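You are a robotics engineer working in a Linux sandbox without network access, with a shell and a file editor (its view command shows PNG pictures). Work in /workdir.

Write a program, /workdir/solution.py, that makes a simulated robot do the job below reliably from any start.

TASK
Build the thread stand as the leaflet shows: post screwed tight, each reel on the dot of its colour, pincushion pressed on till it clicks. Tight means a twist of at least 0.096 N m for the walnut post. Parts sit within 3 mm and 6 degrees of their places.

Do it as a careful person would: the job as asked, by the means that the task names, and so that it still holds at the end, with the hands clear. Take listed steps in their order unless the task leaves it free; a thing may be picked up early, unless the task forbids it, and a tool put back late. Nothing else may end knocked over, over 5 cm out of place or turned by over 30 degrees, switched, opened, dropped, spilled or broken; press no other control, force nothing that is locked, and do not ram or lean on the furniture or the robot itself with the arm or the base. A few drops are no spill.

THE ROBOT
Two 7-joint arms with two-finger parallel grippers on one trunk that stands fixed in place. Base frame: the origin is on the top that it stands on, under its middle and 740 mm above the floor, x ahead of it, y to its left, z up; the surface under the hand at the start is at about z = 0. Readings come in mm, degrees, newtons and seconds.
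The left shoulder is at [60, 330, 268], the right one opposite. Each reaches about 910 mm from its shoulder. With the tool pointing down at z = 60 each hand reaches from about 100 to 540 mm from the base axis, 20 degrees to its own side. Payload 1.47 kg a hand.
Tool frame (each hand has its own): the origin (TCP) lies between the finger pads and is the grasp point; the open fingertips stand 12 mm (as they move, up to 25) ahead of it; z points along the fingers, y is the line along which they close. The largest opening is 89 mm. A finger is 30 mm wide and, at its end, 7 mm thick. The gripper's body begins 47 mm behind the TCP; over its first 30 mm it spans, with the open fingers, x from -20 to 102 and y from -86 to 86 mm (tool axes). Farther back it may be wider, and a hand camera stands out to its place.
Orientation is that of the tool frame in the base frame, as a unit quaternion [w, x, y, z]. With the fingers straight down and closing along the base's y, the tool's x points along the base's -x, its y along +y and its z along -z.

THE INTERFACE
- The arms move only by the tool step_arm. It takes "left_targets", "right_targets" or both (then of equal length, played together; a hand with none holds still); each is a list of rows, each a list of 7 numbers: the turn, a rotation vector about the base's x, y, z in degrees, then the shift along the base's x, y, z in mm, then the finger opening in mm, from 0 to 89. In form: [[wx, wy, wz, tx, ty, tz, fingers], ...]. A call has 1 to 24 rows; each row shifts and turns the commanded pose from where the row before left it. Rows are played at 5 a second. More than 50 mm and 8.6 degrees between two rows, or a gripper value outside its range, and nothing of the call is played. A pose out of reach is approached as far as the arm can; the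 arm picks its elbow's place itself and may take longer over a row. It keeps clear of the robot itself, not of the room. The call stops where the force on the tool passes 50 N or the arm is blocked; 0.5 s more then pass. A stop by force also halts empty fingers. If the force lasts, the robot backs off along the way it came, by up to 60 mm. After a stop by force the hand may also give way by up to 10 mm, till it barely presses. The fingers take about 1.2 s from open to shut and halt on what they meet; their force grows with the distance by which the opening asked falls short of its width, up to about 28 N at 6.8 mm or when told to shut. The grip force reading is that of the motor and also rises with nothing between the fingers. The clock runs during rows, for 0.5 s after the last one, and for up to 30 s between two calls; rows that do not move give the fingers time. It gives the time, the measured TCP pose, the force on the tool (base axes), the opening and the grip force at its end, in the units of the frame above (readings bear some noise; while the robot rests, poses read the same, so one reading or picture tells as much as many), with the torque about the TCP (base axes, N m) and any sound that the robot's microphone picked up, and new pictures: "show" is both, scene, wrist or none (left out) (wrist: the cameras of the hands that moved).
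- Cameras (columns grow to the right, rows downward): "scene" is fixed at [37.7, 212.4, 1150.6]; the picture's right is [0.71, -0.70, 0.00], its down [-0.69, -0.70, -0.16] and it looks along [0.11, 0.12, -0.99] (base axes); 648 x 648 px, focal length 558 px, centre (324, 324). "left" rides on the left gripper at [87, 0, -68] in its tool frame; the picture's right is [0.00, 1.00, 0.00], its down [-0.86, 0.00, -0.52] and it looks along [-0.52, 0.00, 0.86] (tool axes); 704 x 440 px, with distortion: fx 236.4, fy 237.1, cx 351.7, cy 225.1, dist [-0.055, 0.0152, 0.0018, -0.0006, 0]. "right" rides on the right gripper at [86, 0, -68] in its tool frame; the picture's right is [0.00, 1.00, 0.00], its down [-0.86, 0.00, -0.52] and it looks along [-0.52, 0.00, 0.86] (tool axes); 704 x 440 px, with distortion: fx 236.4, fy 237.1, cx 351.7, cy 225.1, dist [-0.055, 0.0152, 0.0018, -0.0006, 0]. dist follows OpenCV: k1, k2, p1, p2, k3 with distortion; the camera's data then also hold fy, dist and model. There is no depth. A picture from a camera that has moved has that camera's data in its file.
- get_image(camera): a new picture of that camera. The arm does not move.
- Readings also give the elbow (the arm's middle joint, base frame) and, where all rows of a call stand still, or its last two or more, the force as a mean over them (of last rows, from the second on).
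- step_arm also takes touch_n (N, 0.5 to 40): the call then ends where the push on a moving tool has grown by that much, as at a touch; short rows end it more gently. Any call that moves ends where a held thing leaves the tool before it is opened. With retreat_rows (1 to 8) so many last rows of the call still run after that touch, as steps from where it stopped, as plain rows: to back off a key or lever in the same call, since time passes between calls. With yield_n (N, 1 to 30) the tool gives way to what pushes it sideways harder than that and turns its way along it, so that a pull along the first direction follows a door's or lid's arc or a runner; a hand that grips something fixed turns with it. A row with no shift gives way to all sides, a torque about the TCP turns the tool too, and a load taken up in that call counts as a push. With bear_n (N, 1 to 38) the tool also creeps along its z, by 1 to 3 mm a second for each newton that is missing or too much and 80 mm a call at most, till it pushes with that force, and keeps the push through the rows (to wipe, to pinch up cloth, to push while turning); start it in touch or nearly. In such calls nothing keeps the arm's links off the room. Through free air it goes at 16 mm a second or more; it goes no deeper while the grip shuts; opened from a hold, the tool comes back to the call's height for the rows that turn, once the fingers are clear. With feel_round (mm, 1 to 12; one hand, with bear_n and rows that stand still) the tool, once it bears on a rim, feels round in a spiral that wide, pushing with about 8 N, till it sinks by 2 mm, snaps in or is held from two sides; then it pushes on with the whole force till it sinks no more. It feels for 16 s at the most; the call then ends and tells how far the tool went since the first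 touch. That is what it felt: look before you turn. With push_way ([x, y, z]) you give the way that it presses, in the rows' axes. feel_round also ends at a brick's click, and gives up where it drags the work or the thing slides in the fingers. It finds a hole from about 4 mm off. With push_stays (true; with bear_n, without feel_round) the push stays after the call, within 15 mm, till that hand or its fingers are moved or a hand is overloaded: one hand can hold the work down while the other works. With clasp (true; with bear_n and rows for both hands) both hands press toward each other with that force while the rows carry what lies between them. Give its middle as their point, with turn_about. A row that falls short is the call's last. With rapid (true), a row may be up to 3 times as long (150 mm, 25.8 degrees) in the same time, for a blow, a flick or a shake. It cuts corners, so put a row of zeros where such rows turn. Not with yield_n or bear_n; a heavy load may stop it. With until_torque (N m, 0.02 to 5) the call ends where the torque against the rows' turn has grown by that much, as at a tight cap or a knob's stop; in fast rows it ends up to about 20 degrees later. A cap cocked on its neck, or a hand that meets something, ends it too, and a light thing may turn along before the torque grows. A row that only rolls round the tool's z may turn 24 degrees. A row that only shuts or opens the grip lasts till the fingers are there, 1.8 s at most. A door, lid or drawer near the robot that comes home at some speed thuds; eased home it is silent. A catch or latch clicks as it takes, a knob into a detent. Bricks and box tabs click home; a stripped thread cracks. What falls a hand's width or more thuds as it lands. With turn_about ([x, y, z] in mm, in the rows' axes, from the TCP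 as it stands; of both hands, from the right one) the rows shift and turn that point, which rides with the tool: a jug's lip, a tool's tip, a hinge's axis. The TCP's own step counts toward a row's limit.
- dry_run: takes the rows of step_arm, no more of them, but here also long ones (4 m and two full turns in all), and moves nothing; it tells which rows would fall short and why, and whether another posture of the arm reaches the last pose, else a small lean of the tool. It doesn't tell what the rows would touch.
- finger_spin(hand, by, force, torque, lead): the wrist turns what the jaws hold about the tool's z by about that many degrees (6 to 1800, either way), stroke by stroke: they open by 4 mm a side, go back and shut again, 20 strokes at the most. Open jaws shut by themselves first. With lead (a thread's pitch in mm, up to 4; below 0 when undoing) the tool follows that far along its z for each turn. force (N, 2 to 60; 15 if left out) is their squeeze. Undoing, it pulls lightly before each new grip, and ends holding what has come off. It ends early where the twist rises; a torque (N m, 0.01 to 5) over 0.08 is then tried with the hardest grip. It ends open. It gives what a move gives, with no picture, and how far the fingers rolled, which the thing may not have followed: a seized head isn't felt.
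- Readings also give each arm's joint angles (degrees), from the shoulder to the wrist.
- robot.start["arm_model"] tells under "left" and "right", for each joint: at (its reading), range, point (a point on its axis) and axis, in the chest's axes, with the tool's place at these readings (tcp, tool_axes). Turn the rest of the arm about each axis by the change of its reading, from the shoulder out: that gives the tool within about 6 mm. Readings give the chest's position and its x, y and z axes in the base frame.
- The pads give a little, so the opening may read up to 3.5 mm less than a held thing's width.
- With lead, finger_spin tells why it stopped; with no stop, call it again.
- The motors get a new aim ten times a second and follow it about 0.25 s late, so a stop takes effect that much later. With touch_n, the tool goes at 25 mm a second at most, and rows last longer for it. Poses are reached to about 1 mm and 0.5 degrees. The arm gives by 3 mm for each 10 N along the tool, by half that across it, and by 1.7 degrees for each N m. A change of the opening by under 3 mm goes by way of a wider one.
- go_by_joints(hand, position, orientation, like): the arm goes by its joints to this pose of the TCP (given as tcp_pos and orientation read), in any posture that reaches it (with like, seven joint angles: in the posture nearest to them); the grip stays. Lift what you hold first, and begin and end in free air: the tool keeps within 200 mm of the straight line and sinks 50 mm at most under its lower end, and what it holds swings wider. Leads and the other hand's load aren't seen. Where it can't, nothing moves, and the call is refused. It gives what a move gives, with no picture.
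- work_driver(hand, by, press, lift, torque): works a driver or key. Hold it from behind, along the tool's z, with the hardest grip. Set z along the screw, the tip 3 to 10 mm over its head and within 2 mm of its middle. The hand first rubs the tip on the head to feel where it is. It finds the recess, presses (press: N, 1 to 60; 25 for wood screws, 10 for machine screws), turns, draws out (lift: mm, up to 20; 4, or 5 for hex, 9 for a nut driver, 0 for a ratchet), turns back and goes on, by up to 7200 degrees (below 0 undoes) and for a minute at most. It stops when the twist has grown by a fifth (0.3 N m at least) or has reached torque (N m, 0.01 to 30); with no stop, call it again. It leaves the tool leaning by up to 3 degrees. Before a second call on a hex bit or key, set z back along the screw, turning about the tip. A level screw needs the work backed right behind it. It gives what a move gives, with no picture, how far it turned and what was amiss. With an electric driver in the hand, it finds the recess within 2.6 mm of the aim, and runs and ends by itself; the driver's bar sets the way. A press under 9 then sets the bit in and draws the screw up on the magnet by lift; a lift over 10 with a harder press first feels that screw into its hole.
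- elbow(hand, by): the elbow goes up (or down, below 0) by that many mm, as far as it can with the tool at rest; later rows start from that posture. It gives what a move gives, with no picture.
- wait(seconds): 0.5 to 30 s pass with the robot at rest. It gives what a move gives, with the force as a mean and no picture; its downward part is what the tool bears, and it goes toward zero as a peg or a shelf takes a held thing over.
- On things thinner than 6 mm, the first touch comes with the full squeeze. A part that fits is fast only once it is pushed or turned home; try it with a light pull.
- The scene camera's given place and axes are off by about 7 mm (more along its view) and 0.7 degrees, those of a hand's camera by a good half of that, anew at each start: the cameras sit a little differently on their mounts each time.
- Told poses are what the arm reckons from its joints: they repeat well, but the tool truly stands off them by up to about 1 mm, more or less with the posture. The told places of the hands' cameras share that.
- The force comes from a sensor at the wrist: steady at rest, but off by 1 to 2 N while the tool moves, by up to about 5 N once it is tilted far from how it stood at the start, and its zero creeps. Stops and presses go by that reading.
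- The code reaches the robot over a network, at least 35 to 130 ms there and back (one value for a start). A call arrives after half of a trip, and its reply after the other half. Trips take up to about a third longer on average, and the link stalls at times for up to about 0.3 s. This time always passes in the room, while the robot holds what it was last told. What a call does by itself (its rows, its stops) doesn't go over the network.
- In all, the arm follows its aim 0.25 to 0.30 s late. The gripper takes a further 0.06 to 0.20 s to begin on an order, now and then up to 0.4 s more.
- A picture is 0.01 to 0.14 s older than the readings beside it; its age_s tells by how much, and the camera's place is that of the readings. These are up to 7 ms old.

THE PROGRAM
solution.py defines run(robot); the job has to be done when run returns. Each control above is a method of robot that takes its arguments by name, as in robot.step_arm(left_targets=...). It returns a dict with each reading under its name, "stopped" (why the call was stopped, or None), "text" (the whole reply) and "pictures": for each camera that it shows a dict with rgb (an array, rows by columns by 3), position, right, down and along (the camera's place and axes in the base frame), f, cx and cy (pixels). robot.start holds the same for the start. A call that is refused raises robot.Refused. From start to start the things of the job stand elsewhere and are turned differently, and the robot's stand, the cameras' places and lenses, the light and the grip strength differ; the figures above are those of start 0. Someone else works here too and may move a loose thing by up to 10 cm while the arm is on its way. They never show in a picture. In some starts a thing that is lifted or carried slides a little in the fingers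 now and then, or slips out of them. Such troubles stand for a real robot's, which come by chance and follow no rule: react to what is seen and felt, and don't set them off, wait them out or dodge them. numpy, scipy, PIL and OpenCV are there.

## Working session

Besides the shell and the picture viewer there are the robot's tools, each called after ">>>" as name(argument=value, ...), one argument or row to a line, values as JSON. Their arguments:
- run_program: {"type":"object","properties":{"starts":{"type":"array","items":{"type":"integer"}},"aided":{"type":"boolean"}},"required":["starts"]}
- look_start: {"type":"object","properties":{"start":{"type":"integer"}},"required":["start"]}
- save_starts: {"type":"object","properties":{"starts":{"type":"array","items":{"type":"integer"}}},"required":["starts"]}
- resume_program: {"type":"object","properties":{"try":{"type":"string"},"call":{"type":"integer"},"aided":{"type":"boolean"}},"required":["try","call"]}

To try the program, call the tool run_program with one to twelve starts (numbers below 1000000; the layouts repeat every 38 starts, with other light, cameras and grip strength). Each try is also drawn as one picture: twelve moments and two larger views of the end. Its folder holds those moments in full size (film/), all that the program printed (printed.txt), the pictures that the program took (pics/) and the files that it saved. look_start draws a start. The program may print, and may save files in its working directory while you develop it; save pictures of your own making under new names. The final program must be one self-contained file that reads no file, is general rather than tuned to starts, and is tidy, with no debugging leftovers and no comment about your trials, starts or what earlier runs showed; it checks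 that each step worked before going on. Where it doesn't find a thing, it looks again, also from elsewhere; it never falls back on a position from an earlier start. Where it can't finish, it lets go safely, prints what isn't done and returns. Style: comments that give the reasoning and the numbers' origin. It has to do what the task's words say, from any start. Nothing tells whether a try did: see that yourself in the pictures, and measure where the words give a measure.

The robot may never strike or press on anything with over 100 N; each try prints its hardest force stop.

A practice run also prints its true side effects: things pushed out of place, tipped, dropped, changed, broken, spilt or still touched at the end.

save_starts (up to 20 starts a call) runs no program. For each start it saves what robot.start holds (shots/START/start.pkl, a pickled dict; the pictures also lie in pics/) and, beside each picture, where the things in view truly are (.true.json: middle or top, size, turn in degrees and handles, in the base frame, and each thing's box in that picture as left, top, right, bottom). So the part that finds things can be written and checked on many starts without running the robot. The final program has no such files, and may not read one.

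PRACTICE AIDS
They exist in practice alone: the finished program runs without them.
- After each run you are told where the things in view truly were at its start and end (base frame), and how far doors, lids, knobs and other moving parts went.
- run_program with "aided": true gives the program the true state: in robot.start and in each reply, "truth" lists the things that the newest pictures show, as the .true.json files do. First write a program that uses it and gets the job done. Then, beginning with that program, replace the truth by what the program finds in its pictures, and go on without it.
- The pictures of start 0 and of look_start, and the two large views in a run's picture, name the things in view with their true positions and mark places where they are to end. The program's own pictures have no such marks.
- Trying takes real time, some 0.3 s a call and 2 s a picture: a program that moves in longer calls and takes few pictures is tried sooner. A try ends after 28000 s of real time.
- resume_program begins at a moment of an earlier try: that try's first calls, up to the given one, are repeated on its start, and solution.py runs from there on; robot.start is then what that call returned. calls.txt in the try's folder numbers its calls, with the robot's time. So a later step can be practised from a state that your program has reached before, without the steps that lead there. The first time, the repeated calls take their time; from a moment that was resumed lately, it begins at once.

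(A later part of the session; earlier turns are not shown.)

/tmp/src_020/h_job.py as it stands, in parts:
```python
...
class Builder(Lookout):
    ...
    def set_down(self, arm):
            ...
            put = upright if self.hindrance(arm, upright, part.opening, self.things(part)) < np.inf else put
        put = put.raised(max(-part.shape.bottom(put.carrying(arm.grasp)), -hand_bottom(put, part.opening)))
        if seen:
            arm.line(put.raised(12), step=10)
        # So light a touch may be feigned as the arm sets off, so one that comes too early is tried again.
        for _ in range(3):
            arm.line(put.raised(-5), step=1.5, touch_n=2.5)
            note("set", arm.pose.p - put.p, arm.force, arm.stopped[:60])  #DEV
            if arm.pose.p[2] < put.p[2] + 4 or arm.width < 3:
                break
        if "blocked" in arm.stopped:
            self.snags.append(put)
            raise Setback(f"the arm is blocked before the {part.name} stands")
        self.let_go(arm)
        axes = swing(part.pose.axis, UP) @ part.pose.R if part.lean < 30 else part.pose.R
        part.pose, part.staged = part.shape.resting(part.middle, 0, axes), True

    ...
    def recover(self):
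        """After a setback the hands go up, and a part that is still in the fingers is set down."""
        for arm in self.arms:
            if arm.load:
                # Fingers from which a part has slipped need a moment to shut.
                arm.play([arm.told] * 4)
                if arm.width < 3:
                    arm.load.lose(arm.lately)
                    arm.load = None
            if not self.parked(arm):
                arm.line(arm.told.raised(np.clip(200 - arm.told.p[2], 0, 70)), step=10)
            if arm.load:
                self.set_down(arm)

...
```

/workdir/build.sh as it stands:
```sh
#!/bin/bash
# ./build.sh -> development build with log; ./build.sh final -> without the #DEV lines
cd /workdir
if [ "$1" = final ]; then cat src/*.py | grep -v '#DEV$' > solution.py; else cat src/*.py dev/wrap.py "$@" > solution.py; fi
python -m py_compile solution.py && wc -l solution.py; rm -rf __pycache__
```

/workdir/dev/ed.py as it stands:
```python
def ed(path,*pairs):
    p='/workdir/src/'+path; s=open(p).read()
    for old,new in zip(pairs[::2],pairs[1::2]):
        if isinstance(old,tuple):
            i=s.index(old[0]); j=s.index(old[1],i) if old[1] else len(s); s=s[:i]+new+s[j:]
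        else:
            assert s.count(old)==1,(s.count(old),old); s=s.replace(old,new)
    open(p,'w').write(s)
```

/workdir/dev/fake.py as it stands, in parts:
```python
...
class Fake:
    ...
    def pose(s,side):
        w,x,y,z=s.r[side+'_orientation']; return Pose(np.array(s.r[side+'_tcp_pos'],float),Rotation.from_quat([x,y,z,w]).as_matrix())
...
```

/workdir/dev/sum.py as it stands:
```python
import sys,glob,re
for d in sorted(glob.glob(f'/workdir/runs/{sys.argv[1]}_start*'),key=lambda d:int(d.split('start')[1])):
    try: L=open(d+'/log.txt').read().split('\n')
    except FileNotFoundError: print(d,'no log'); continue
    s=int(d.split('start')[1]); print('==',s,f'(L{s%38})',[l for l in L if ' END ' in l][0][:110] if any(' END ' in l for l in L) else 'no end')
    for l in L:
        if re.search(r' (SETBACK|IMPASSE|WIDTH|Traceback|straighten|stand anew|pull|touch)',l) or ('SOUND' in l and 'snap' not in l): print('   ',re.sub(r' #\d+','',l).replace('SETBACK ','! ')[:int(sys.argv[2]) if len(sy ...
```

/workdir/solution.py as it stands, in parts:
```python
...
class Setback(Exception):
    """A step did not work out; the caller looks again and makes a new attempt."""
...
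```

```bash
cd /workdir; cat src/a_base.py src/c_view.py
```

```text
"""Builds the thread stand in the leaflet's order: post, four reels, tier, two thimbles, pincushion.

All seeing is done with the hands' cameras. There is no depth, but every part is a turned solid of
known size, so its place follows from fitting its outline to the edges in the pictures. The foot,
with its four coloured dots, is found first and serves to calibrate the cameras.

Each part is looked at again right before it is gripped, in the fingers, and in its seat. Whatever
goes amiss raises a Setback; the hands are then emptied and the step begins anew from what is seen.
A part that lies on its side, or that the hand at the stand can't reach, goes by way of the table.

The layers, from the bottom up: geometry and shapes; View (one picture); Arm (one arm); Bench (what
stands where, and the free ways between); Lookout (keeps that up to date); Builder (the steps).
Units are mm, degrees and newtons, in the base frame unless another is named.
"""
import contextlib
import functools
import itertools
from collections import namedtuple

import cv2
import numpy as np
from scipy import ndimage
from scipy.spatial import cKDTree
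from scipy.spatial.distance import cdist
from scipy.spatial.transform import Rotation

UP = np.array([0.0, 0.0, 1.0])


class Setback(Exception):
    """A step did not work out; the caller looks again and makes a new attempt."""


class Impasse(Exception):
    """More attempts would not help."""


# ---------------------------------------------------------------- geometry

def unit(v):
    return v / np.maximum(np.linalg.norm(v, axis=-1, keepdims=True), 1e-9)


def wrap(angle, period=360.0):
    return (angle + period / 2) % period - period / 2


def heading(angle):
    """The level unit vector at this angle from the base's x."""
    return np.array([np.cos(np.radians(angle)), np.sin(np.radians(angle)), 0.0])


def bearing(v):
    return float(np.degrees(np.arctan2(v[1], v[0])))


def spread(a, b):
    """The level distance between two points."""
    return float(np.hypot(a[0] - b[0], a[1] - b[1]))


def scattered(points, apart):
    """The points, less those that are too near an earlier one."""
    kept = []
    for point in points:
        if all(spread(point, other) > apart for other in kept):
            kept.append(point)
    return kept


def angle_between(a, b):
    return float(np.degrees(np.arccos(np.clip(unit(a) @ unit(b), -1, 1))))


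def turn(rotvec):
    return Rotation.from_rotvec(rotvec, degrees=True).as_matrix()


def rotvec(matrix):
    return Rotation.from_matrix(matrix).as_rotvec(degrees=True)


def swing(start, end):
    """The least turn that takes one direction into another."""
    return turn(unit(np.cross(start, end)) * angle_between(start, end))


@functools.lru_cache(maxsize=4096)
def tool_axes(azimuth, tilt=0.0):
    """A tool that points down with its camera towards `azimuth`, then leans about the line
    on which the fingers close: a positive tilt lifts the camera's side."""
    x = heading(azimuth)
    return np.column_stack([x, np.cross(-UP, x), -UP]) @ turn([0, tilt, 0])


class Pose(namedtuple("Pose", "p R")):
    """Place and axes of a tool or of a part."""

    def shifted(self, by):
        return Pose(self.p + by, self.R)

    def raised(self, by):
        return Pose(self.p + by * UP, self.R)

    def turned(self, matrix, about):
        return Pose(about + matrix @ (self.p - about), matrix @ self.R)

    def outward(self, local):
        return np.asarray(local) @ self.R.T + self.p

    def inward(self, points):
        return (np.asarray(points) - self.p) @ self.R

    def carrying(self, other):
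        return Pose(self.outward(other.p), self.R @ other.R)

    def inverse(self):
        return Pose(-self.R.T @ self.p, self.R.T)

    @property
    def axis(self):
        return self.R[:, 2]

    @property
    def azimuth(self):
        return bearing(self.R[:, 1]) + 90

    @property
    def tilt(self):
        return float(np.degrees(np.arctan2(self.R[2, 0], -self.R[2, 2])))


def tool_pose(p, azimuth, tilt=0.0):
    return Pose(np.array(p, float), tool_axes(azimuth, tilt))


def between(a, b, step=45.0):
    """Poses on the straight way from a (left out) to b, within the limits of a row."""
    change = rotvec(b.R @ a.R.T)
    n = int(np.ceil(max(1, np.linalg.norm(b.p - a.p) / step, np.linalg.norm(change) / 8)))
    return [Pose(a.p + (b.p - a.p) * k / n, turn(change * k / n) @ a.R) for k in range(1, n + 1)]


def through(corners):
    """The same for a way that has corners."""
    return [pose for a, b in zip(corners, corners[1:]) if not np.allclose(np.c_[a], np.c_[b])
            for pose in between(a, b, 48)]


# ---------------------------------------------------------------- pictures

def sample(image, pixels):
    """The image's values at these (column, row) places, interpolated; 0 outside."""
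    flat = np.asarray(pixels, np.float32).reshape(-1, 2)
    padded = np.pad(flat, ((0, -len(flat) % 1024 + 1024), (0, 0))).reshape(-1, 1024, 2)
    values = cv2.remap(image, padded, None, cv2.INTER_LINEAR).reshape(-1, *image.shape[2:])
    return values[:len(flat)].reshape(*np.shape(pixels)[:-1], *image.shape[2:])


class View:
    """A picture of a hand's camera, with all that is needed to measure in it."""

    def __init__(self, picture, arm):
        self.arm, self.tool, self.opening = arm, arm.pose, arm.width
        self.rgb = picture["rgb"]
        axes = np.column_stack([picture[name] for name in ("right", "down", "along")])
        self.given = Pose(np.array(picture["position"], float), Rotation.from_matrix(axes).as_matrix())
        self.focal = np.array([picture["f"], picture.get("fy", picture["f"])])
        self.centre = np.array([picture["cx"], picture["cy"]])
        self.dist = np.array(picture.get("dist", np.zeros(5)), float)
        self.covering = []      # (shape, pose) of the known things that may hide others
        self.kept = {}

    @property
    def camera(self):
        return self.given.carrying(self.arm.lens)

    def pixels(self, local):
        """Projects points of the camera's frame; those outside its field land far off."""
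        k1, k2, p1, p2, k3 = self.dist
        depth = np.maximum(local[..., 2], 1e-3)
        x, y = np.clip(local[..., 0] / depth, -2.5, 2.5), np.clip(local[..., 1] / depth, -2.5, 2.5)
        r2 = x * x + y * y
        radial = 1 + r2 * (k1 + r2 * (k2 + r2 * k3))
        bent = np.stack([x * radial + 2 * p1 * x * y + p2 * (r2 + 2 * x * x),
                         y * radial + 2 * p2 * x * y + p1 * (r2 + 2 * y * y)], axis=-1)
        return bent * self.focal + self.centre

    def project(self, points):
        return self.pixels(self.camera.inward(points))

    def rays(self, pixels):
        """Directions, in the base frame, of the rays through these pixels."""
        matrix = np.array([[self.focal[0], 0, self.centre[0]], [0, self.focal[1], self.centre[1]], [0, 0, 1]])
        flat = cv2.undistortPoints(np.reshape(pixels, (-1, 1, 2)).astype(float), matrix, self.dist)[:, 0]
        return unit(np.c_[flat, np.ones(len(flat))] @ self.camera.R.T)

    def behind_hand(self, points, margin):
        """Which points the hand's own fingers and body hide, taken `margin` mm fatter."""
        eye = self.tool.inward(self.camera.p)
        boxes = hand_boxes(round(self.opening))[:9]
        way = self.tool.inward(points)[:, None] - eye + 1e-9
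        one, other = (boxes[:, 0] - margin - eye) / way, (boxes[:, 1] + margin - eye) / way
        enters, leaves = np.minimum(one, other).max(axis=2), np.maximum(one, other).min(axis=2)
        return ((enters < leaves) & (enters > 0) & (enters < 1)).any(axis=1)

    def behind_things(self, points):
        """Which points of a part the known things near it hide."""
        hidden = np.zeros(len(points), bool)
        for shape, pose in self.covering:
            if len(points) and spread(pose.p, points.mean(axis=0)) < 130:
                hidden |= shape.covers(pose.inward(points), pose.inward(self.camera.p))
        return hidden

    def behind_pillars(self, points):
        """Which points the arms' columns or the mast hide, or are inside them."""
        way = (self.camera.p - points)[..., :2]
        hidden = False
        for pillar in self.arm.pillars:
            offset = pillar.at[:2] - points[..., :2]
            share = ((offset * way).sum(axis=-1) / ((way ** 2).sum(axis=-1) + 1e-6)).clip(0, 1)
            hidden |= np.linalg.norm(offset - share[..., None] * way, axis=-1) < pillar.r[0] - 8
        return hidden

    def inside(self, pixels, border=4):
        size = np.array(self.rgb.shape[1::-1])
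        return ((pixels > border) & (pixels < size - 1 - border)).all(axis=-1)

    def remember(self, key, make):
        if key not in self.kept:
            self.kept[key] = make()

    @property
    def clear(self):
        """1 where the picture shows the room and not the hand."""
        def make():
            rows, columns = np.mgrid[2:self.rgb.shape[0]:4, 2:self.rgb.shape[1]:4]
            far = self.camera.p + 400 * self.rays(np.stack([columns, rows], axis=-1))
            hidden = self.behind_hand(far, 2.5).reshape(rows.shape)
            return cv2.resize((~hidden).astype(np.uint8), self.rgb.shape[1::-1], interpolation=cv2.INTER_NEAREST)
        return self.remember("clear", make)

    def shows(self, points):
        pixels = self.project(points)
        return self.inside(pixels) & (sample(self.clear, pixels) > 0) & ~self.behind_pillars(points)

    @property
    def tones(self):
        """Lightness, redness and blueness as logarithms of ratios, so that exposure and colour
        cast only add a constant; the table's own tone is taken off, which removes that."""
        def make():
            red, green, blue = np.moveaxis(np.log(self.rgb.astype(np.float32) + 12), -1, 0)
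            tones = np.dstack([(red + green + blue) / 3, red - green, blue - (red + green) / 2])
            some = cv2.resize(tones, None, fx=0.125, fy=0.125, interpolation=cv2.INTER_AREA).reshape(-1, 3)
            # Under any light the table is the commonest bright thing of a yellowish hue.
            wood = some[(some[:, 2] < -0.15) & (some[:, 1] < -0.6 * some[:, 2]) & (some[:, 1] > -0.05)
                        & (some[:, 0] > np.log(70))]
            return tones - np.median(wood if len(wood) > 50 else some, axis=0)
        return self.remember("tones", make)

    @property
    def texture(self):
        """How full of edges each neighbourhood is, and how many of them run across the others:
        the latter is high on small things and nil on wood grain and straight rims."""
        def make():
            tones = cv2.GaussianBlur(self.tones * np.float32([1, 2.5, 2]), (0, 0), 1)
            gx, gy = cv2.Scharr(tones, -1, 1, 0) / 32, cv2.Scharr(tones, -1, 0, 1) / 32
            squared = gx * gx + gy * gy
            xx, yy, xy = (cv2.GaussianBlur((a * b).sum(-1) / (squared.sum(-1) + 0.04 ** 2), (0, 0), 4)
                          for a, b in ((gx, gx), (gy, gy), (gx, gy)))
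            edges = cv2.GaussianBlur(squared[..., 0] / (squared[..., 0] + 0.06 ** 2), (0, 0), 5)
            return np.dstack([edges, xx + yy - np.hypot(xx - yy, 2 * xy)])
        return self.remember("texture", make)

    def grain(self, level):
        """How the edges run, at 1 / 2**level of the size: twice the gradient's angle as a vector
        whose length goes to 1 on a clear edge of any contrast."""
        def make():
            tones = self.tones * np.float32([1, 2.5, 2])
            for _ in range(level):
                tones = cv2.pyrDown(tones)
            gx, gy = cv2.Scharr(tones, -1, 1, 0) / 32, cv2.Scharr(tones, -1, 0, 1) / 32
            xx, yy, xy = (gx * gx).sum(-1), (gy * gy).sum(-1), (gx * gy).sum(-1)
            field = np.dstack([xx - yy, 2 * xy]) / (xx + yy + 0.05 ** 2)[..., None]
            return cv2.GaussianBlur(field, (0, 0), 0.6)
        return self.remember(("grain", level), make)

    def trace(self, shape, seen, spacing=3.0):
        """The shape's edges that show, when it has the pose `seen` in the camera's frame: their
        points in the shape's frame, their pixels and their normals. Spacing is in pixels."""
        distance = np.linalg.norm(seen.outward([0, 0, shape.height / 2]))
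        points, ways = shape.outline(seen.inverse().p, spacing * distance / self.focal[0])
        local = seen.outward(points)
        pixels = self.pixels(local)
        world = self.camera.outward(local)
        shown = self.inside(pixels) & ~self.behind_hand(world, 1.0) & ~self.behind_things(world)
        along = unit(self.pixels(seen.outward(points + 0.2 * ways)) - pixels)
        return points[shown], pixels[shown], np.c_[-along[:, 1], along[:, 0]][shown]

    def edges_near(self, pixels, normals, reach):
        """For each pixel, how far along its normal the nearest clear edge lies, and its weight."""
        image = self.remember("colours", lambda: cv2.GaussianBlur(self.rgb.astype(np.float32), (0, 0), 0.6))
        steps = np.arange(-reach - 1.5, reach + 1.6, 0.5)
        across = pixels[:, None] + steps[:, None] * normals[:, None]
        aside = np.c_[-normals[:, 1], normals[:, 0]][:, None]
        colours = sum(sample(image, across + k * aside) for k in (-1, 0, 1)) / 3
        change = (colours[:, 2:] - colours[:, :-2]) / (colours.mean(axis=(1, 2), keepdims=True) + 25)
        grey = change.mean(axis=2, keepdims=True)
        slope = np.sqrt(grey[..., 0] ** 2 + 4 * ((change - grey) ** 2).sum(axis=2))
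        before, here, after = slope[:, :-2], slope[:, 1:-1], slope[:, 2:]
        offsets = steps[2:-2] + 0.25 * (after - before) / np.maximum(2 * here - before - after, 1e-6)
        merit = np.where((here >= before) & (here > after), here / (1 + (steps[2:-2] / reach) ** 2), 0)
        best = (np.arange(len(pixels)), merit.argmax(axis=1))
        strength = np.where(merit[best] > 0, here[best], 0)
        return np.where(strength > 0, offsets[best], 0), strength ** 2 / (strength ** 2 + 0.05 ** 2)


def fit(views, shape, seen_by, spreads, reaches=(4, 2.5, 1.5, 1.5)):
    """Moves a shape until its outline lies on the edges in the views. seen_by(x, view) is its
    pose in a view's camera frame for the unknowns x, which start at 0 and are expected within
    `spreads`. Returns x and the share of the outline that found an edge within a pixel."""
    spreads = np.array(spreads, float)
    x, support = np.zeros(len(spreads)), 0.0
    for reach in reaches:
        marks = []
        for view in views:
            points, pixels, normals = view.trace(shape, seen_by(x, view))
            if len(points) >= 8:
                offsets, weights = view.edges_near(pixels, normals, reach)
                marks.append((view, points, pixels + offsets[:, None] * normals, normals, weights))
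        if not marks:
            return x, 0.0

        def gaps(x):
            return np.concatenate([((view.pixels(seen_by(x, view).outward(points)) - found) * normals).sum(axis=1)
                                   for view, points, found, normals, _ in marks])

        weights = np.concatenate([mark[4] for mark in marks])
        for _ in range(4):
            gap = gaps(x)
            slopes = np.column_stack([(gaps(x + 0.01 * one) - gap) / 0.01 for one in np.eye(len(x))])
            # Edges are good to about half a pixel, but neighbours err together: hence the low trust.
            trust = weights / (1 + (gap / (0.35 * reach)) ** 2)
            x = x - np.linalg.solve(slopes.T @ (trust[:, None] * slopes) + np.diag(spreads ** -2),
                                    slopes.T @ (trust * gap) + x / spreads ** 2)
        support = float(np.mean(weights * (np.abs(gaps(x)) < 1.0)))
    return x, support
```

```bash
cd /workdir; cat > /tmp/e.py <<'E'
from ed import ed
ed('h_job.py',
'''            if arm.pose.p[2] < put.p[2] + 4 or arm.width < 3:
                break
        if "blocked" in arm.stopped:
''','''            if arm.width < 3:
                raise Setback(f"the {part.name} slipped out before it stood")
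            if arm.pose.p[2] < put.p[2] + 4:
                break
        if "blocked" in arm.stopped:
''')
E
cd dev; PYTHONPATH=. python /tmp/e.py; cd ..; ./build.sh; cp solution.py /tmp/sol_023.py
```

```text
2149 solution.py
```

>>> run_program(
  starts=[228,230,231,232,234,253],
)

```text
start 228: the program ran to its end; ended at 724 s after 435 calls; force stops 0; side effects: none; picture: runs/023_start228/film.png
truly, at the start (base frame, mm): iron stand foot middle [245.0, 200.0, 33.0], turned -90.0 degrees; cotton reel middle [349.0, 416.0, 21.0], turned 61.0 degrees; cotton reel middle [400.0, 558.0, 21.0], turned -20.0 degrees; cotton reel middle [105.0, 575.0, 21.0], turned -124.0 degrees; cotton reel middle [220.0, 608.0, 29.0], turned -168.0 degrees; round tier middle [231.0, 30.0, 21.0], turned -90.0 degrees; steel thimble middle [126.0, 671.0, 11.0], turned -79.0 degrees; steel thimble middle [265.0, 578.0, 11.0], turned -98.0 degrees; walnut post middle [201.0, -175.0, 64.0], turned -90.0 degrees; pincushion middle [262.0, -172.0, 30.0], turned -125.0 degrees; thread stand leaflet middle [613.0, 192.0, 133.0], turned -88.0 degrees; tier board middle [231.0, -55.0, 10.0], turned -90.0 degrees; spool board middle [205.0, 480.0, 4.0], turned -90.0 degrees; gingham napkin middle [559.0, -197.0, 20.0], its own corners [[465.0, -145.0, 1.0], [502.0, -243.0, 1.0], [565.0, -322.0, 1.0], [677.0, -142.0, 2.0]], 23% lying open
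truly, at the end (base frame, mm): iron stand foot middle [245.0, 200.0, 33.0], turned -90.0 degrees; cotton reel middle [212.0, 233.0, 37.0], turned 176.0 degrees; cotton reel middle [211.0, 167.0, 37.0], turned -119.0 degrees; cotton reel middle [279.0, 166.0, 37.0], turned 166.0 degrees; cotton reel middle [278.0, 233.0, 37.0], turned -148.0 degrees; round tier middle [245.0, 199.0, 109.0], turned -89.0 degrees; steel thimble middle [245.0, 241.0, 114.0], turned -7.0 degrees; steel thimble middle [246.0, 159.0, 114.0], turned 150.0 degrees; pincushion middle [245.0, 200.0, 143.0], turned -125.0 degrees
The thread stand is built.

start 230: the program ran to its end; ended at 797 s after 531 calls; force stops 0; side effects: none; picture: runs/023_start230/film.png
truly, at the start (base frame, mm): iron stand foot middle [500.0, -55.0, 33.0], turned 0.0 degrees; cotton reel middle [272.0, -27.0, 21.0], turned -91.0 degrees; cotton reel middle [130.0, -24.0, 15.0], turned -7.0 degrees; cotton reel middle [218.0, 11.0, 21.0], turned -2.0 degrees; cotton reel middle [495.0, -219.0, 21.0], turned 176.0 degrees; round tier middle [670.0, -69.0, 21.0], turned 0.0 degrees; steel thimble middle [4.0, -200.0, 11.0], turned 169.0 degrees; steel thimble middle [63.0, -201.0, 11.0], turned 58.0 degrees; walnut post middle [875.0, -99.0, 64.0], turned 0.0 degrees; pincushion middle [776.0, -16.0, 30.0], turned -88.0 degrees; thread stand leaflet middle [586.0, 305.0, 133.0], turned 3.0 degrees; spool board middle [220.0, -95.0, 4.0], turned 0.0 degrees
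truly, at the end (base frame, mm): iron stand foot middle [500.0, -55.0, 33.0], turned 0.0 degrees; cotton reel middle [466.0, -88.0, 37.0], turned 155.0 degrees; cotton reel middle [534.0, -89.0, 37.0], turned -145.0 degrees; cotton reel middle [533.0, -21.0, 37.0], turned 17.0 degrees; cotton reel middle [467.0, -22.0, 37.0], turned -74.0 degrees; round tier middle [501.0, -55.0, 109.0], turned 0.0 degrees; steel thimble middle [541.0, -55.0, 114.0], turned 28.0 degrees; steel thimble middle [460.0, -55.0, 114.0], turned -22.0 degrees; walnut post middle [500.0, -55.0, 78.0], turned -11.0 degrees; pincushion middle [500.0, -55.0, 143.0], turned -88.0 degrees
the thimble is not held so that it can be put on; trying again
The thread stand is built.

start 231: the program ran to its end; ended at 820 s after 493 calls; force stops 0; side effects: none; picture: runs/023_start231/film.png
truly, at the start (base frame, mm): iron stand foot middle [245.0, 200.0, 33.0], turned -90.0 degrees; cotton reel middle [396.0, 564.0, 21.0], turned -29.0 degrees; cotton reel middle [-6.0, 599.0, 21.0], turned 119.0 degrees; cotton reel middle [88.0, 621.0, 21.0], turned 5.0 degrees; cotton reel middle [315.0, 396.0, 21.0], turned -98.0 degrees; round tier middle [231.0, 30.0, 21.0], turned -90.0 degrees; steel thimble middle [146.0, 716.0, 11.0], turned 121.0 degrees; steel thimble middle [188.0, 544.0, 19.0], turned 134.0 degrees; walnut post middle [201.0, -175.0, 64.0], turned -90.0 degrees; pincushion middle [21.0, -168.0, 22.0], turned -116.0 degrees; tier board middle [231.0, -55.0, 10.0], turned -90.0 degrees; spool board middle [205.0, 480.0, 4.0], turned -90.0 degrees; thread stand leaflet middle [617.0, 284.0, 133.0], turned -89.0 degrees; gingham napkin middle [559.0,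 -197.0, 20.0], its own corners [[465.0, -145.0, 1.0], [502.0, -243.0, 1.0], [565.0, -322.0, 1.0], [677.0, -142.0, 2.0]], 23% lying open
truly, at the end (base frame, mm): iron stand foot middle [245.0, 200.0, 33.0], turned -90.0 degrees; cotton reel middle [211.0, 233.0, 37.0], turned 86.0 degrees; cotton reel middle [212.0, 165.0, 37.0], turned 5.0 degrees; cotton reel middle [279.0, 166.0, 37.0], turned -52.0 degrees; cotton reel middle [278.0, 234.0, 37.0], turned -78.0 degrees; round tier middle [245.0, 200.0, 109.0], turned -90.0 degrees; steel thimble middle [245.0, 159.0, 114.0], turned 51.0 degrees; steel thimble middle [245.0, 241.0, 114.0], turned -5.0 degrees; walnut post middle [245.0, 200.0, 78.0], turned -106.0 degrees; pincushion middle [245.0, 200.0, 143.0], turned -86.0 degrees
the left arm stopped on its way: stopped in row 13 (left hand): the held thing left the tool; the commanded pose is now the measured one; trying again
The thread stand is built.

start 232: the program ran to its end; ended at 789 s after 497 calls; force stops 0; side effects: none; picture: runs/023_start232/film.png
truly, at the start (base frame, mm): iron stand foot middle [500.0, -55.0, 33.0], turned 0.0 degrees; cotton reel middle [383.0, 35.0, 21.0], turned 69.0 degrees; cotton reel middle [351.0, -26.0, 21.0], turned 89.0 degrees; cotton reel middle [169.0, -270.0, 21.0], turned -149.0 degrees; cotton reel middle [369.0, -95.0, 29.0], turned 0.0 degrees; round tier middle [670.0, -69.0, 21.0], turned 0.0 degrees; steel thimble middle [161.0, 85.0, 11.0], turned 70.0 degrees; walnut post middle [875.0, -99.0, 64.0], turned 0.0 degrees; pincushion middle [784.0, -203.0, 22.0], turned 118.0 degrees; thread stand leaflet middle [553.0, 309.0, 133.0], turned 1.0 degrees; spool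 board middle [220.0, -95.0, 4.0], turned 0.0 degrees; tier board middle [755.0, -69.0, 10.0], turned 0.0 degrees
truly, at the end (base frame, mm): iron stand foot middle [500.0, -55.0, 33.0], turned 0.0 degrees; cotton reel middle [466.0, -89.0, 37.0], turned -31.0 degrees; cotton reel middle [534.0, -89.0, 37.0], turned -11.0 degrees; cotton reel middle [533.0, -22.0, 37.0], turned -119.0 degrees; cotton reel middle [466.0, -21.0, 37.0], turned 110.0 degrees; round tier middle [500.0, -55.0, 109.0], turned 0.0 degrees; steel thimble middle [459.0, -55.0, 114.0], turned -117.0 degrees; steel thimble middle [540.0, -55.0, 114.0], turned 91.0 degrees; walnut post middle [500.0, -55.0, 78.0], turned -10.0 degrees; pincushion middle [500.0, -55.0, 143.0], turned 148.0 degrees
the right arm stopped on its way: stopped in row 8 (right hand): the held thing left the tool; the commanded pose is now the measured one; trying again
The thread stand is built.

start 234: the program ran to its end; ended at 872 s after 536 calls; force stops 0; side effects: none; picture: runs/023_start234/film.png
truly, at the start (base frame, mm): iron stand foot middle [195.0, 150.0, 33.0], turned -90.0 degrees; cotton reel middle [318.0, 531.0, 21.0], turned -42.0 degrees; cotton reel middle [340.0, 442.0, 21.0], turned -62.0 degrees; cotton reel middle [229.0, 269.0, 21.0], turned -19.0 degrees; cotton reel middle [321.0, 381.0, 21.0], turned 1.0 degrees; round tier middle [181.0, -20.0, 21.0], turned -90.0 degrees; steel thimble middle [230.0, 349.0, 11.0], turned -27.0 degrees; steel thimble middle [107.0, 507.0, 11.0], turned 74.0 degrees; walnut post middle [151.0, -225.0, 64.0], turned -90.0 degrees; pincushion middle [286.0, -279.0, 22.0], turned 20.0 degrees; thread stand leaflet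 middle [558.0, 151.0, 133.0], turned -93.0 degrees; gingham napkin middle [509.0, -247.0, 20.0], its own corners [[414.0, -195.0, 1.0], [452.0, -293.0, 1.0], [515.0, -372.0, 1.0], [627.0, -192.0, 2.0]], 23% lying open; tier board middle [181.0, -105.0, 10.0], turned -90.0 degrees; spool board middle [155.0, 430.0, 4.0], turned -90.0 degrees
truly, at the end (base frame, mm): iron stand foot middle [195.0, 150.0, 33.0], turned -90.0 degrees; cotton reel middle [161.0, 184.0, 37.0], turned -176.0 degrees; cotton reel middle [162.0, 116.0, 37.0], turned 92.0 degrees; cotton reel middle [228.0, 116.0, 37.0], turned -88.0 degrees; cotton reel middle [229.0, 184.0, 37.0], turned -35.0 degrees; round tier middle [195.0, 150.0, 109.0], turned -90.0 degrees; steel thimble middle [194.0, 109.0, 114.0], turned -34.0 degrees; steel thimble middle [195.0, 190.0, 114.0], turned 155.0 degrees; walnut post middle [195.0, 150.0, 78.0], turned -113.0 degrees; pincushion middle [195.0, 150.0, 143.0], turned -174.0 degrees
the yellow reel is not where it was seen; trying again
The thread stand is built.

start 253: the program ran to its end; ended at 1523 s after 1515 calls; force stops 0; side effects: none; picture: runs/023_start253/film.png
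truly, at the start (base frame, mm): iron stand foot middle [195.0, -250.0, 33.0], turned -90.0 degrees; cotton reel middle [230.0, 179.0, 21.0], turned 143.0 degrees; cotton reel middle [37.0, 205.0, 21.0], turned 153.0 degrees; cotton reel middle [300.0, -127.0, 21.0], turned 168.0 degrees; cotton reel middle [248.0, -40.0, 21.0], turned 80.0 degrees; round tier middle [181.0, -420.0, 21.0], turned -90.0 degrees; steel thimble middle [148.0, 120.0, 19.0], turned 71.0 degrees; steel thimble middle [137.0, 247.0, 11.0], turned -113.0 degrees; walnut post middle [151.0, -625.0, 64.0], turned -90.0 degrees; pincushion middle [42.0, -726.0, 22.0], turned -55.0 degrees; thread stand leaflet middle [554.0, -224.0, 133.0], turned -90.0 degrees; gingham napkin middle [509.0, -647.0, 20.0], its own corners [[415.0, -595.0, 1.0], [452.0, -693.0, 1.0], [515.0, -772.0, 1.0], [627.0, -592.0, 2.0]], 23% lying open; tier board middle [181.0, -505.0, 10.0], turned -90.0 degrees; spool board middle [155.0, 30.0, 4.0], turned -90.0 degrees; lunch napkin middle [800.0, 10.0, 12.0], its own corners [[724.0, 87.0, 11.0], [723.0, 80.0, 12.0], [729.0, 82.0, 13.0], [730.0, 83.0, 14.0]], 27% lying open
truly, at the end (base frame, mm): iron stand foot middle [236.0, -234.0, 33.0], turned -88.0 degrees; cotton reel middle [201.0, -202.0, 37.0], turned -47.0 degrees; cotton reel middle [203.0, -269.0, 37.0], turned -131.0 degrees; cotton reel middle [270.0, -267.0, 37.0], turned 146.0 degrees; cotton reel middle [269.0, -199.0, 37.0], turned 95.0 degrees; round tier middle [236.0, -234.0, 109.0], turned -86.0 degrees; steel thimble middle [239.0, -274.0, 114.0], turned -163.0 degrees; steel thimble middle [233.0, -192.0, 114.0], turned 41.0 degrees; walnut post middle [236.0, -234.0, 78.0], turned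 -81.0 degrees; pincushion middle [236.0, -235.0, 143.0], turned 129.0 degrees
the hand was stopped on its way to the foot; trying again
the left arm finds no way; trying again
the left arm finds no way; trying again
the left arm finds no way; trying again
the left arm finds no way; trying again
the hand was stopped on its way to the foot; trying again
the left arm finds no way; trying again
the yellow reel slipped out before it stood; trying again
the right arm stopped on its way up: stopped in row 8 (right hand): the held thing left the tool; the commanded pose is now the measured one; trying again
the hand was stopped on its way to the foot; trying again
the right arm stopped on its way: stopped in row 11 (right hand): the held thing left the tool; the commanded pose is now the measured one; trying again
The thread stand is built.
```

```bash
cd /workdir; python dev/sum.py 023 | cut -c1-170; grep -v " dry \| reach False\| tint \|neighbour" runs/023_start253/log.txt | cut -c1-170 | sed -n '12,210p'
```

```text
== 228 (L0) 724s #435 v72 END [] cpu 231.31
== 230 (L2) 797s #531 v83 END [] cpu 232.45
    661s v67 ! the thimble is not held so that it can be put on
== 231 (L3) 820s #493 v84 END [] cpu 232.62
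    203s v24 WIDTH post 22.90 0.00 [278.4 67.5 196.1] stopped in row 13 (left hand): the held thing left the tool; the commanded pose 
    203s v24 ! the left arm stopped on its way: stopped in row 13 (left hand): the held thing left the tool; the commanded pose is now
== 232 (L4) 789s #497 v79 END [] cpu 205.38
    575s v54 WIDTH tier 23.90 0.00 [575.8 -52.8 208.3] stopped in row 8 (right hand): the held thing left the tool; the commanded pose
    575s v54 ! the right arm stopped on its way: stopped in row 8 (right hand): the held thing left the tool; the commanded pose is no
== 234 (L6) 872s #536 v87 END [] cpu 276.51
    497s v44 WIDTH red reel 32.10 30.80 [159.5 182.3 202.2] 
    542s v49 ! the yellow reel is not where it was seen
    853s v86 feel [-0.0 1.2 -0.2] [-1.0 1.1 5.7] left joints allow a turn about the tool's z of: [290.0, -190.0] | the left tool went 
== 253 (L25) 1523s #1515 v132 END [] cpu 319.60
    558s v52 touch [1.7 2.3 81.4] [-0.1 0.4 0.0] 
    558s v52 ! the hand was stopped on its way to the foot
    617s v55 ! the left arm finds no way
    665s v58 ! the left arm finds no way
    713s v61 ! the left arm finds no way
    760s v64 ! the left arm finds no way
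    805s v68 touch [0.6 2.8 79.7] [0.0 0.8 0.2] 
    805s v68 ! the hand was stopped on its way to the foot
    864s v71 ! the left arm finds no way
    871s v71 WIDTH yellow reel 32.10 0.00 [311.5 -68.4 78.9] 
    873s v72 ! the yellow reel slipped out before it stood
    949s v79 WIDTH yellow reel 31.50 0.00 [314.7 -85.4 327.0] stopped in row 8 (right hand): the held thing left the tool; the command
    949s v79 SOUND heard: thud
    949s v79 ! the right arm stopped on its way up: stopped in row 8 (right hand): the held thing left the tool; the commanded pose is
    1057s v92 straighten refused
    1143s v96 touch [-0.1 0.1 0.7] [1.1 -0.4 0.2] stopped in row 2 (right hand): the force on the tool changed by as much as was asked
    1143s v96 ! the hand was stopped on its way to the foot
    1398s v119 WIDTH pincushion 44.70 0.00 [309.6 -498.5 81.2] stopped in row 11 (right hand): the held thing left the tool; the comma
    1398s v119 ! the right arm stopped on its way: stopped in row 11 (right hand): the held thing left the tool; the commanded pose is
    1499s v131 feel [-1.3 1.4 1.5] [-0.6 -0.8 5.3] right joints allow a turn about the tool's z of: [170.0, -240.0] | the right tool w
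    1505s v131 WIDTH pincushion 44.70 59.70 [234.4 -232.2 162.4] 
    1507s v131 WIDTH pincushion 59.70 44.70 [235.1 -232.6 162.6] 
    1511s v131 SOUND heard: pop
138s #123 v22 found thimble  0.60 [137.1 248.5 9.8] 0.00 [0.0 0.0 0.0 0.0]
175s #134 v22 reach True r596 th-77 roll77 t-10
175s #134 v22 drag left r596 th-77 roll77 t-10 [39.5 14.4 0.0] 152.14
179s #138 v23 stand foot 0.85 [-0.5 0.0 0.4] [0.0 -0.4 0.0]
185s #141 v23 grip foot 7.50 [0.1 -0.9 0.1]
190s #143 v23 dragged [41.9 15.2 0.3] [-4.6 -1.0 0.8] 
194s #146 v24 stand foot 0.86 [-0.7 1.1 0.0] [0.0 -0.3 1.8]
209s #153 v24 reach True r201 th29 roll-29 t-10
209s #154 v24 reach True r310 th-73 roll73 t-10
209s #154 v24 plan post right True 16.00 0.73 r310 th-73 roll73 t-10
213s #157 v25 examine post 0.78 0.71 [151.1 -624.7 64.3] 0.00
215s #159 v26 examine post 0.80 0.75 [151.1 -624.7 64.2] 0.00
221s #161 v26 grip post 22.80 [-0.1 0.3 0.8]
224s #164 v26 reach True r201 th29 roll-29 t-10
224s #164 v26 mount post r201 th29 roll-29 t-10
228s #167 v27 grasp post 0.72 0.72 22.80 [0.9 -0.2 -0.2] [0.2 0.0 0.0]
228s #167 v27 stand foot 0.85 [0.7 -0.9 -0.4] [-0.1 0.1 0.1]
233s #170 v28 grasp post 0.76 0.76 22.80 [-0.3 -0.1 0.0] [-0.0 -0.0 -0.0]
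233s #170 v28 stand foot 0.85 [0.3 -0.0 0.2] [-0.1 -0.2 0.0]
235s #172 v28 aim [0.2 0.4 9.0] [0.1 -0.0 0.1]
237s #173 v28 slide post [-0.3 -0.2 0.2] [-0.1 0.6 0.8] 22.80 stopped in row 8 (right hand): the force
240s #176 v29 stand foot 0.84 [-0.3 -0.4 -0.4] [-0.1 0.0 -0.0]
240s #176 v29 sits post 0.62 [1.1 -0.1 0.6] [-0.0 -0.0 -0.0]
260s #186 v29 reach True r591 th-73 roll-0 t0
263s #189 v30 stand foot 0.87 [-0.0 0.7 -0.5] [-0.1 -0.1 -0.2]
263s #189 v30 sits post 0.71 [0.1 -0.7 0.3] [0.0 0.0 -0.0]
319s #192 v30 spin [0.6 -1.1 -2.2] fingers rolled: 900.0 | strokes: 6
365s #193 v30 spin [0.6 -0.9 -3.4] fingers rolled: 499.0 | strokes: 5 | stopped: the twist at the wrist rose to the torque asked for
369s #196 v31 stand foot 0.88 [0.4 0.4 -0.3] [0.0 -0.1 0.0]
369s #196 v31 sits post 0.71 [-0.9 0.2 1.3] [-0.0 0.0 -0.0]
381s #203 v31 reach True r634 th-70 roll50 t-10
381s #204 v31 reach True r517 th-62 roll62 t-10
381s #204 v31 plan green reel left True 16.00 0.59 r517 th-62 roll62 t-10
385s #207 v32 examine green reel 0.85 0.78 [298.6 -126.0 20.3] 0.00
386s #209 v33 examine green reel 0.82 0.74 [299.5 -126.1 22.2] 0.00
390s #211 v33 grip green reel 31.20 [-0.1 0.3 0.3]
393s #214 v33 reach True r634 th-70 roll50 t-10
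393s #214 v33 mount green reel r634 th-70 roll50 t-10
395s #217 v34 grasp green reel 0.74 0.74 31.20 [0.8 -0.3 -0.3] [-0.0 0.0 0.0]
395s #217 v34 stand foot 0.85 [-0.9 0.2 -0.8] [-0.0 -0.1 0.1]
400s #220 v35 grasp green reel 0.74 0.74 31.20 [0.2 -0.4 -0.2] [-0.0 0.0 -0.0]
400s #220 v35 stand foot 0.88 [-0.0 0.1 -0.4] [-0.1 -0.2 -0.1]
402s #222 v35 aim [-0.4 -0.0 51.8] [-0.1 -0.0 0.2]
410s #224 v35 slide green reel [-0.4 -0.2 0.7] [-0.1 0.8 1.1] 31.20 stopped in row 5 (left hand): the force 
413s #227 v36 stand foot 0.88 [0.4 -0.2 -0.5] [-0.1 -0.3 0.0]
413s #227 v36 sits green reel 0.83 [-0.4 -0.3 0.3] [-0.0 -0.0 -0.0]
413s #228 v36 reach True r567 th-68 roll88 t-10
413s #229 v36 reach True r416 th-63 roll63 t-10
413s #229 v36 plan blue reel left True 16.00 0.59 r416 th-63 roll63 t-10
420s #232 v37 examine blue reel 0.83 0.76 [246.2 -39.4 20.5] 0.00
421s #234 v38 examine blue reel 0.83 0.77 [246.8 -39.6 21.7] 0.00
425s #236 v38 grip blue reel 31.50 [-0.2 0.3 0.5]
428s #239 v38 reach True r567 th-68 roll88 t-10
428s #239 v38 mount blue reel r567 th-68 roll88 t-10
431s #242 v39 grasp blue reel 0.73 0.73 30.90 [-2.5 -1.2 1.8] [0.0 -0.0 4.3]
431s #242 v39 stand foot 0.86 [0.1 -0.7 -0.8] [0.1 -0.1 -0.1]
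436s #245 v40 grasp blue reel 0.68 0.68 30.90 [-0.8 0.5 1.0] [0.0 -0.0 1.4]
436s #245 v40 stand foot 0.87 [-0.1 -0.6 -0.4] [0.1 -0.2 0.1]
438s #247 v40 aim [-0.1 -0.0 52.4] [-0.2 -0.1 -0.1]
445s #249 v40 slide blue reel [0.7 -0.0 0.9] [-0.2 0.3 0.6] 30.90 stopped in row 5 (left hand): the force 
448s #252 v41 stand foot 0.88 [0.4 0.2 -0.6] [0.1 -0.3 -0.0]
448s #252 v41 sits blue reel 0.81 [1.0 0.5 0.5] [-0.0 0.0 -0.0]
460s #258 v41 reach True r548 th-76 roll-114 t-10
460s #259 v41 reach True r228 th-41 roll41 t-10
460s #259 v41 plan red reel left True 16.00 0.64 r228 th-41 roll41 t-10
463s #262 v42 examine red reel 0.85 0.78 [228.7 180.5 21.0] 0.00
465s #264 v43 examine red reel 0.83 0.76 [229.2 180.3 22.1] 0.00
469s #266 v43 grip red reel 31.50 [-0.1 0.5 0.4]
471s #269 v43 reach True r549 th-76 roll-114 t-10
471s #269 v43 mount red reel r549 th-76 roll-114 t-10
478s #273 v44 grasp red reel 0.77 0.77 31.50 [-1.1 0.7 -0.3] [-0.0 0.0 -0.0]
478s #273 v44 stand foot 0.88 [1.8 0.5 -0.7] [-0.0 0.0 -0.0]
484s #276 v45 grasp red reel 0.79 0.79 31.50 [0.3 0.3 -0.0] [0.0 0.0 -0.2]
484s #276 v45 stand foot 0.89 [0.2 -0.1 -0.4] [0.1 0.1 -0.0]
486s #278 v45 aim [0.7 0.4 52.0] [-0.1 -0.0 -0.1]
493s #280 v45 slide red reel [0.2 -0.4 0.7] [-0.3 0.6 0.8] 31.50 stopped in row 5 (left hand): the force 
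496s #283 v46 stand foot 0.88 [-0.4 0.2 -0.6] [0.0 0.1 0.1]
496s #283 v46 sits red reel 0.85 [-0.2 -0.4 0.5] [-0.0 -0.0 -0.0]
508s #289 v46 reach True r285 th-34 roll34 t-28
508s #290 v46 reach True r132 th-99 roll39 t-28
508s #290 v46 plan yellow reel left False 16.00 2.29 r132 th-99 roll39 t-28
512s #293 v47 examine yellow reel 0.78 0.71 [36.0 207.0 21.4] 0.00
514s #295 v48 examine yellow reel 0.74 0.65 [35.8 206.7 21.8] 0.00
518s #297 v48 grip yellow reel 32.10 [-0.2 0.4 0.4]
520s #300 v48 reach True r286 th-34 roll34 t-28
520s #300 v48 set down yellow reel r286 th-34 roll34 t-28 [297.0 170.0 43.2]
524s #303 v49 grasp yellow reel 0.57 0.57 32.10 [-0.5 -0.5 0.3] [0.0 0.0 -0.0]
527s #305 v49 set [0.1 -0.5 0.8] [-0.2 0.6 0.4] stopped in row 10 (left hand): the force on the tool changed
530s #345 v49 reach True r616 th-76 roll86 t-10
530s #346 v49 reach True r282 th-35 roll35 t-10
530s #346 v49 plan yellow reel left True 16.00 1.17 r282 th-35 roll35 t-10
542s #349 v50 examine yellow reel 0.74 0.67 [290.3 170.9 20.4] 0.00
544s #351 v51 examine yellow reel 0.71 0.63 [290.8 170.6 21.4] 0.00
548s #353 v51 grip yellow reel 32.10 [-0.1 0.4 0.3]
550s #364 v51 reach True r616 th-76 roll86 t-10
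550s #364 v51 mount yellow reel r616 th-76 roll86 t-10
556s #367 v52 grasp yellow reel 0.63 0.63 32.10 [-0.3 -0.8 -0.1] [-0.0 0.0 -0.0]
556s #367 v52 stand foot 0.80 [-0.9 0.6 -0.2] [0.1 -0.1 0.0]
558s #369 v52 touch [1.7 2.3 81.4] [-0.1 0.4 0.0] 
558s #369 v52 SETBACK the hand was stopped on its way to the foot
561s #372 v52 reach True r526 th-57 roll-103 t-10
561s #372 v52 set down yellow reel r526 th-57 roll-103 t-10 [348.0 -109.9 48.5]
567s #375 v53 grasp yellow reel 0.78 0.78 32.10 [-0.5 2.3 0.1] [-0.0 0.0 -0.1]
571s #377 v53 set [0.3 -0.5 1.0] [0.2 0.3 0.5] stopped in row 10 (left hand): the force on the tool changed
586s #447 v53 reach True r615 th-76 roll86 t-10
586s #448 v53 reach True r525 th-57 roll-108 t-10
586s #448 v53 plan yellow reel left True 16.00 1.24 r525 th-57 roll-108 t-10
599s #451 v54 examine yellow reel 0.82 0.75 [348.6 -108.6 20.5] 0.00
601s #453 v55 examine yellow reel 0.83 0.77 [348.2 -108.6 21.8] 0.00
604s #455 v55 grip yellow reel 31.50 [-0.2 0.5 0.1]
607s #474 v55 reach True r615 th-76 roll86 t-10
607s #474 v55 mount yellow reel r615 th-76 roll86 t-10
617s #483 v55 SETBACK the left arm finds no way
620s #486 v55 reach True r471 th-58 roll98 t-10
620s #486 v55 set down yellow reel r471 th-58 roll98 t-10 [311.9 -68.4 48.5]
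624s #489 v56 grasp yellow reel 0.56 0.56 31.50 [1.5 -0.8 -0.3] [0.0 0.0 0.0]
628s #491 v56 set [0.3 -0.9 0.3] [-0.1 0.3 0.5] stopped in row 11 (left hand): the force on the tool changed
631s #540 v56 reach True r613 th-77 roll157 t-10
631s #541 v56 reach True r472 th-58 roll88 t-10
631s #541 v56 plan yellow reel left True 16.00 1.24 r472 th-58 roll88 t-10
646s #544 v57 examine yellow reel 0.72 0.65 [308.1 -70.7 20.1] 0.00
648s #546 v58 examine yellow reel 0.69 0.61 [309.2 -70.1 22.1] 0.00
651s #548 v58 grip yellow reel 31.20 [-0.1 0.3 0.5]
654s #569 v58 reach True r615 th-77 roll87 t-10
654s #569 v58 mount yellow reel r615 th-77 roll87 t-10
665s #578 v58 SETBACK the left arm finds no way
668s #581 v58 reach True r472 th-58 roll98 t-10
668s #581 v58 set down yellow reel r472 th-58 roll98 t-10 [311.3 -69.0 49.1]
672s #584 v59 grasp yellow reel 0.56 0.56 31.20 [0.5 -0.9 -0.6] [0.0 0.0 -0.0]
676s #586 v59 set [-0.0 -0.1 0.4] [0.0 0.3 0.3] stopped in row 10 (left hand): the force on the tool changed
679s #636 v59 reach True r613 th-77 roll157 t-10
679s #637 v59 reach True r471 th-58 roll88 t-10
679s #637 v59 plan yellow reel left True 16.00 1.24 r471 th-58 roll88 t-10
694s #640 v60 examine yellow reel 0.71 0.64 [308.5 -69.5 20.2] 0.00
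696s #642 v61 examine yellow reel 0.67 0.57 [309.6 -69.0 22.3] 0.00
699s #644 v61 grip yellow reel 32.10 [0.0 0.4 0.1]
702s #663 v61 reach True r615 th-76 roll86 t-10
702s #663 v61 mount yellow reel r615 th-76 roll86 t-10
713s #672 v61 SETBACK the left arm finds no way
715s #675 v61 reach True r472 th-58 roll98 t-10
715s #675 v61 set down yellow reel r472 th-58 roll98 t-10 [311.7 -68.6 48.2]
720s #678 v62 grasp yellow reel 0.58 0.58 32.10 [1.1 -1.3 -0.9] [0.0 0.0 -0.0]
724s #680 v62 set [0.4 -0.2 0.6] [0.3 0.5 0.2] stopped in row 11 (left hand): the force on the tool changed
727s #729 v62 reach True r613 th-77 roll157 t-10
727s #730 v62 reach True r471 th-58 roll88 t-10
727s #730 v62 plan yellow reel left True 16.00 1.24 r471 th-58 roll88 t-10
741s #733 v63 examine yellow reel 0.70 0.63 [309.2 -69.8 20.2] 0.00
743s #735 v64 examine yellow reel 0.69 0.61 [310.0 -69.4 21.9] 0.00
747s #737 v64 grip yellow reel 31.50 [-0.2 0.3 0.4]
749s #756 v64 reach True r615 th-76 roll86 t-10
749s #756 v64 mount yellow reel r615 th-76 roll86 t-10
760s #765 v64 SETBACK the left arm finds no way
763s #768 v64 reach True r471 th-58 roll98 t-10
763s #768 v64 set down yellow reel r471 th-58 roll98 t-10 [311.8 -68.4 48.1]
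767s #771 v65 grasp yellow reel 0.57 0.57 30.90 [0.4 -0.2 0.3] [-0.0 0.0 -0.0]
771s #773 v65 set [-0.0 -0.1 1.2] [0.1 0.3 0.3] stopped in row 10 (left hand): the force on the tool changed
774s #822 v65 reach True r613 th-77 roll157 t-10
774s #823 v65 reach True r472 th-58 roll88 t-10
774s #823 v65 plan yellow reel left True 16.00 1.24 r472 th-58 roll88 t-10
788s #826 v66 examine yellow reel 0.70 0.63 [309.2 -69.3 20.2] 0.00
790s #828 v67 examine yellow reel 0.67 0.60 [310.1 -69.0 22.0] 0.00
794s #830 v67 grip yellow reel 31.50 [-0.0 0.3 0.4]
797s #849 v67 reach True r615 th-76 roll86 t-10
797s #849 v67 mount yellow reel r615 th-76 roll86 t-10
803s #852 v68 grasp yellow reel 0.63 0.63 31.50 [1.1 -1.0 -0.5] [0.0 0.0 0.2]
803s #852 v68 stand foot 0.81 [-0.0 0.1 -0.2] [0.2 -0.0 -0.0]
805s #854 v68 touch [0.6 2.8 79.7] [0.0 0.8 0.2] 
805s #854 v68 SETBACK the hand was stopped on its way to the foot
808s #857 v68 reach True r525 th-57 roll-103 t-10
808s #857 v68 set down yellow reel r525 th-57 roll-103 t-10 [347.0 -110.1 48.7]
814s #860 v69 grasp yellow reel 0.76 0.76 31.50 [-0.8 2.4 0.3] [0.0 0.0 0.0]
818s #862 v69 set [-0.2 -0.1 0.8] [0.3 0.7 0.2] stopped in row 10 (left hand): the force on the tool changed
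833s #924 v69 reach True r613 th-77 roll157 t-10
833s #925 v69 reach True r524 th-57 roll-108 t-10
833s #925 v69 plan yellow reel left True 16.00 1.25 r524 th-57 roll-108 t-10
845s #928 v70 examine yellow reel 0.80 0.73 [348.1 -108.2 20.9] 0.00
847s #930 v71 examine yellow reel 0.82 0.78 [347.9 -108.3 21.3] 0.00
850s #932 v71 grip yellow reel 32.10 [0.1 0.4 0.1]
853s #952 v71 reach True r613 th-77 roll157 t-10
853s #952 v71 mount yellow reel r613 th-77 roll157 t-10
864s #961 v71 SETBACK the left arm finds no way
867s #964 v71 reach True r472 th-58 roll98 t-10
867s #964 v71 set down yellow reel r472 th-58 roll98 t-10 [311.7 -68.6 48.7]
871s #966 v71 WIDTH yellow reel 32.10 0.00 [311.5 -68.4 78.9] 
871s #967 v72 grasp yellow reel 0.00 0.00 0.00 [0.6 0.2 0.5] [0.0 0.0 -0.0]
873s #968 v72 set [-0.3 0.1 30.1] [0.0 0.3 0.0] stopped in row 1 (left hand): the held thing left the tool; 
873s #968 v72 SETBACK the yellow reel slipped out before it stood
914s #996 v77 found yellow reel  0.76 [317.8 -86.1 15.8] 90.22 [13.4 -14.0 -13.4 14.0]
914s #997 v77 reach True r432 th47 roll-27 t60
914s #998 v77 reach True r353 th44 roll123 t-28
914s #998 v77 plan yellow reel right False 16.00 0.81 r353 th44 roll123 t-28
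938s #1001 v78 examine yellow reel 0.67 0.60 [319.0 -86.5 14.6] 84.43
940s #1003 v79 examine yellow reel 0.72 0.65 [319.3 -86.8 15.2] 87.07
944s #1005 v79 grip yellow reel 31.50 [0.1 -0.7 -0.2]
946s #1008 v79 reach True r431 th47 roll-27 t60
946s #1008 v79 set down yellow reel r431 th47 roll-27 t60 [354.9 -15.5 26.8]
949s #1011 v79 WIDTH yellow reel 31.50 0.00 [314.7 -85.4 327.0] stopped in row 8 (right hand): the held thing left the tool; the commanded pose is now the
949s #1011 v79 SOUND heard: thud
949s #1011 v79 SETBACK the right arm stopped on its way up: stopped in row 8 (right hand): the held thing left the tool; the commanded pose is now the measured one
```

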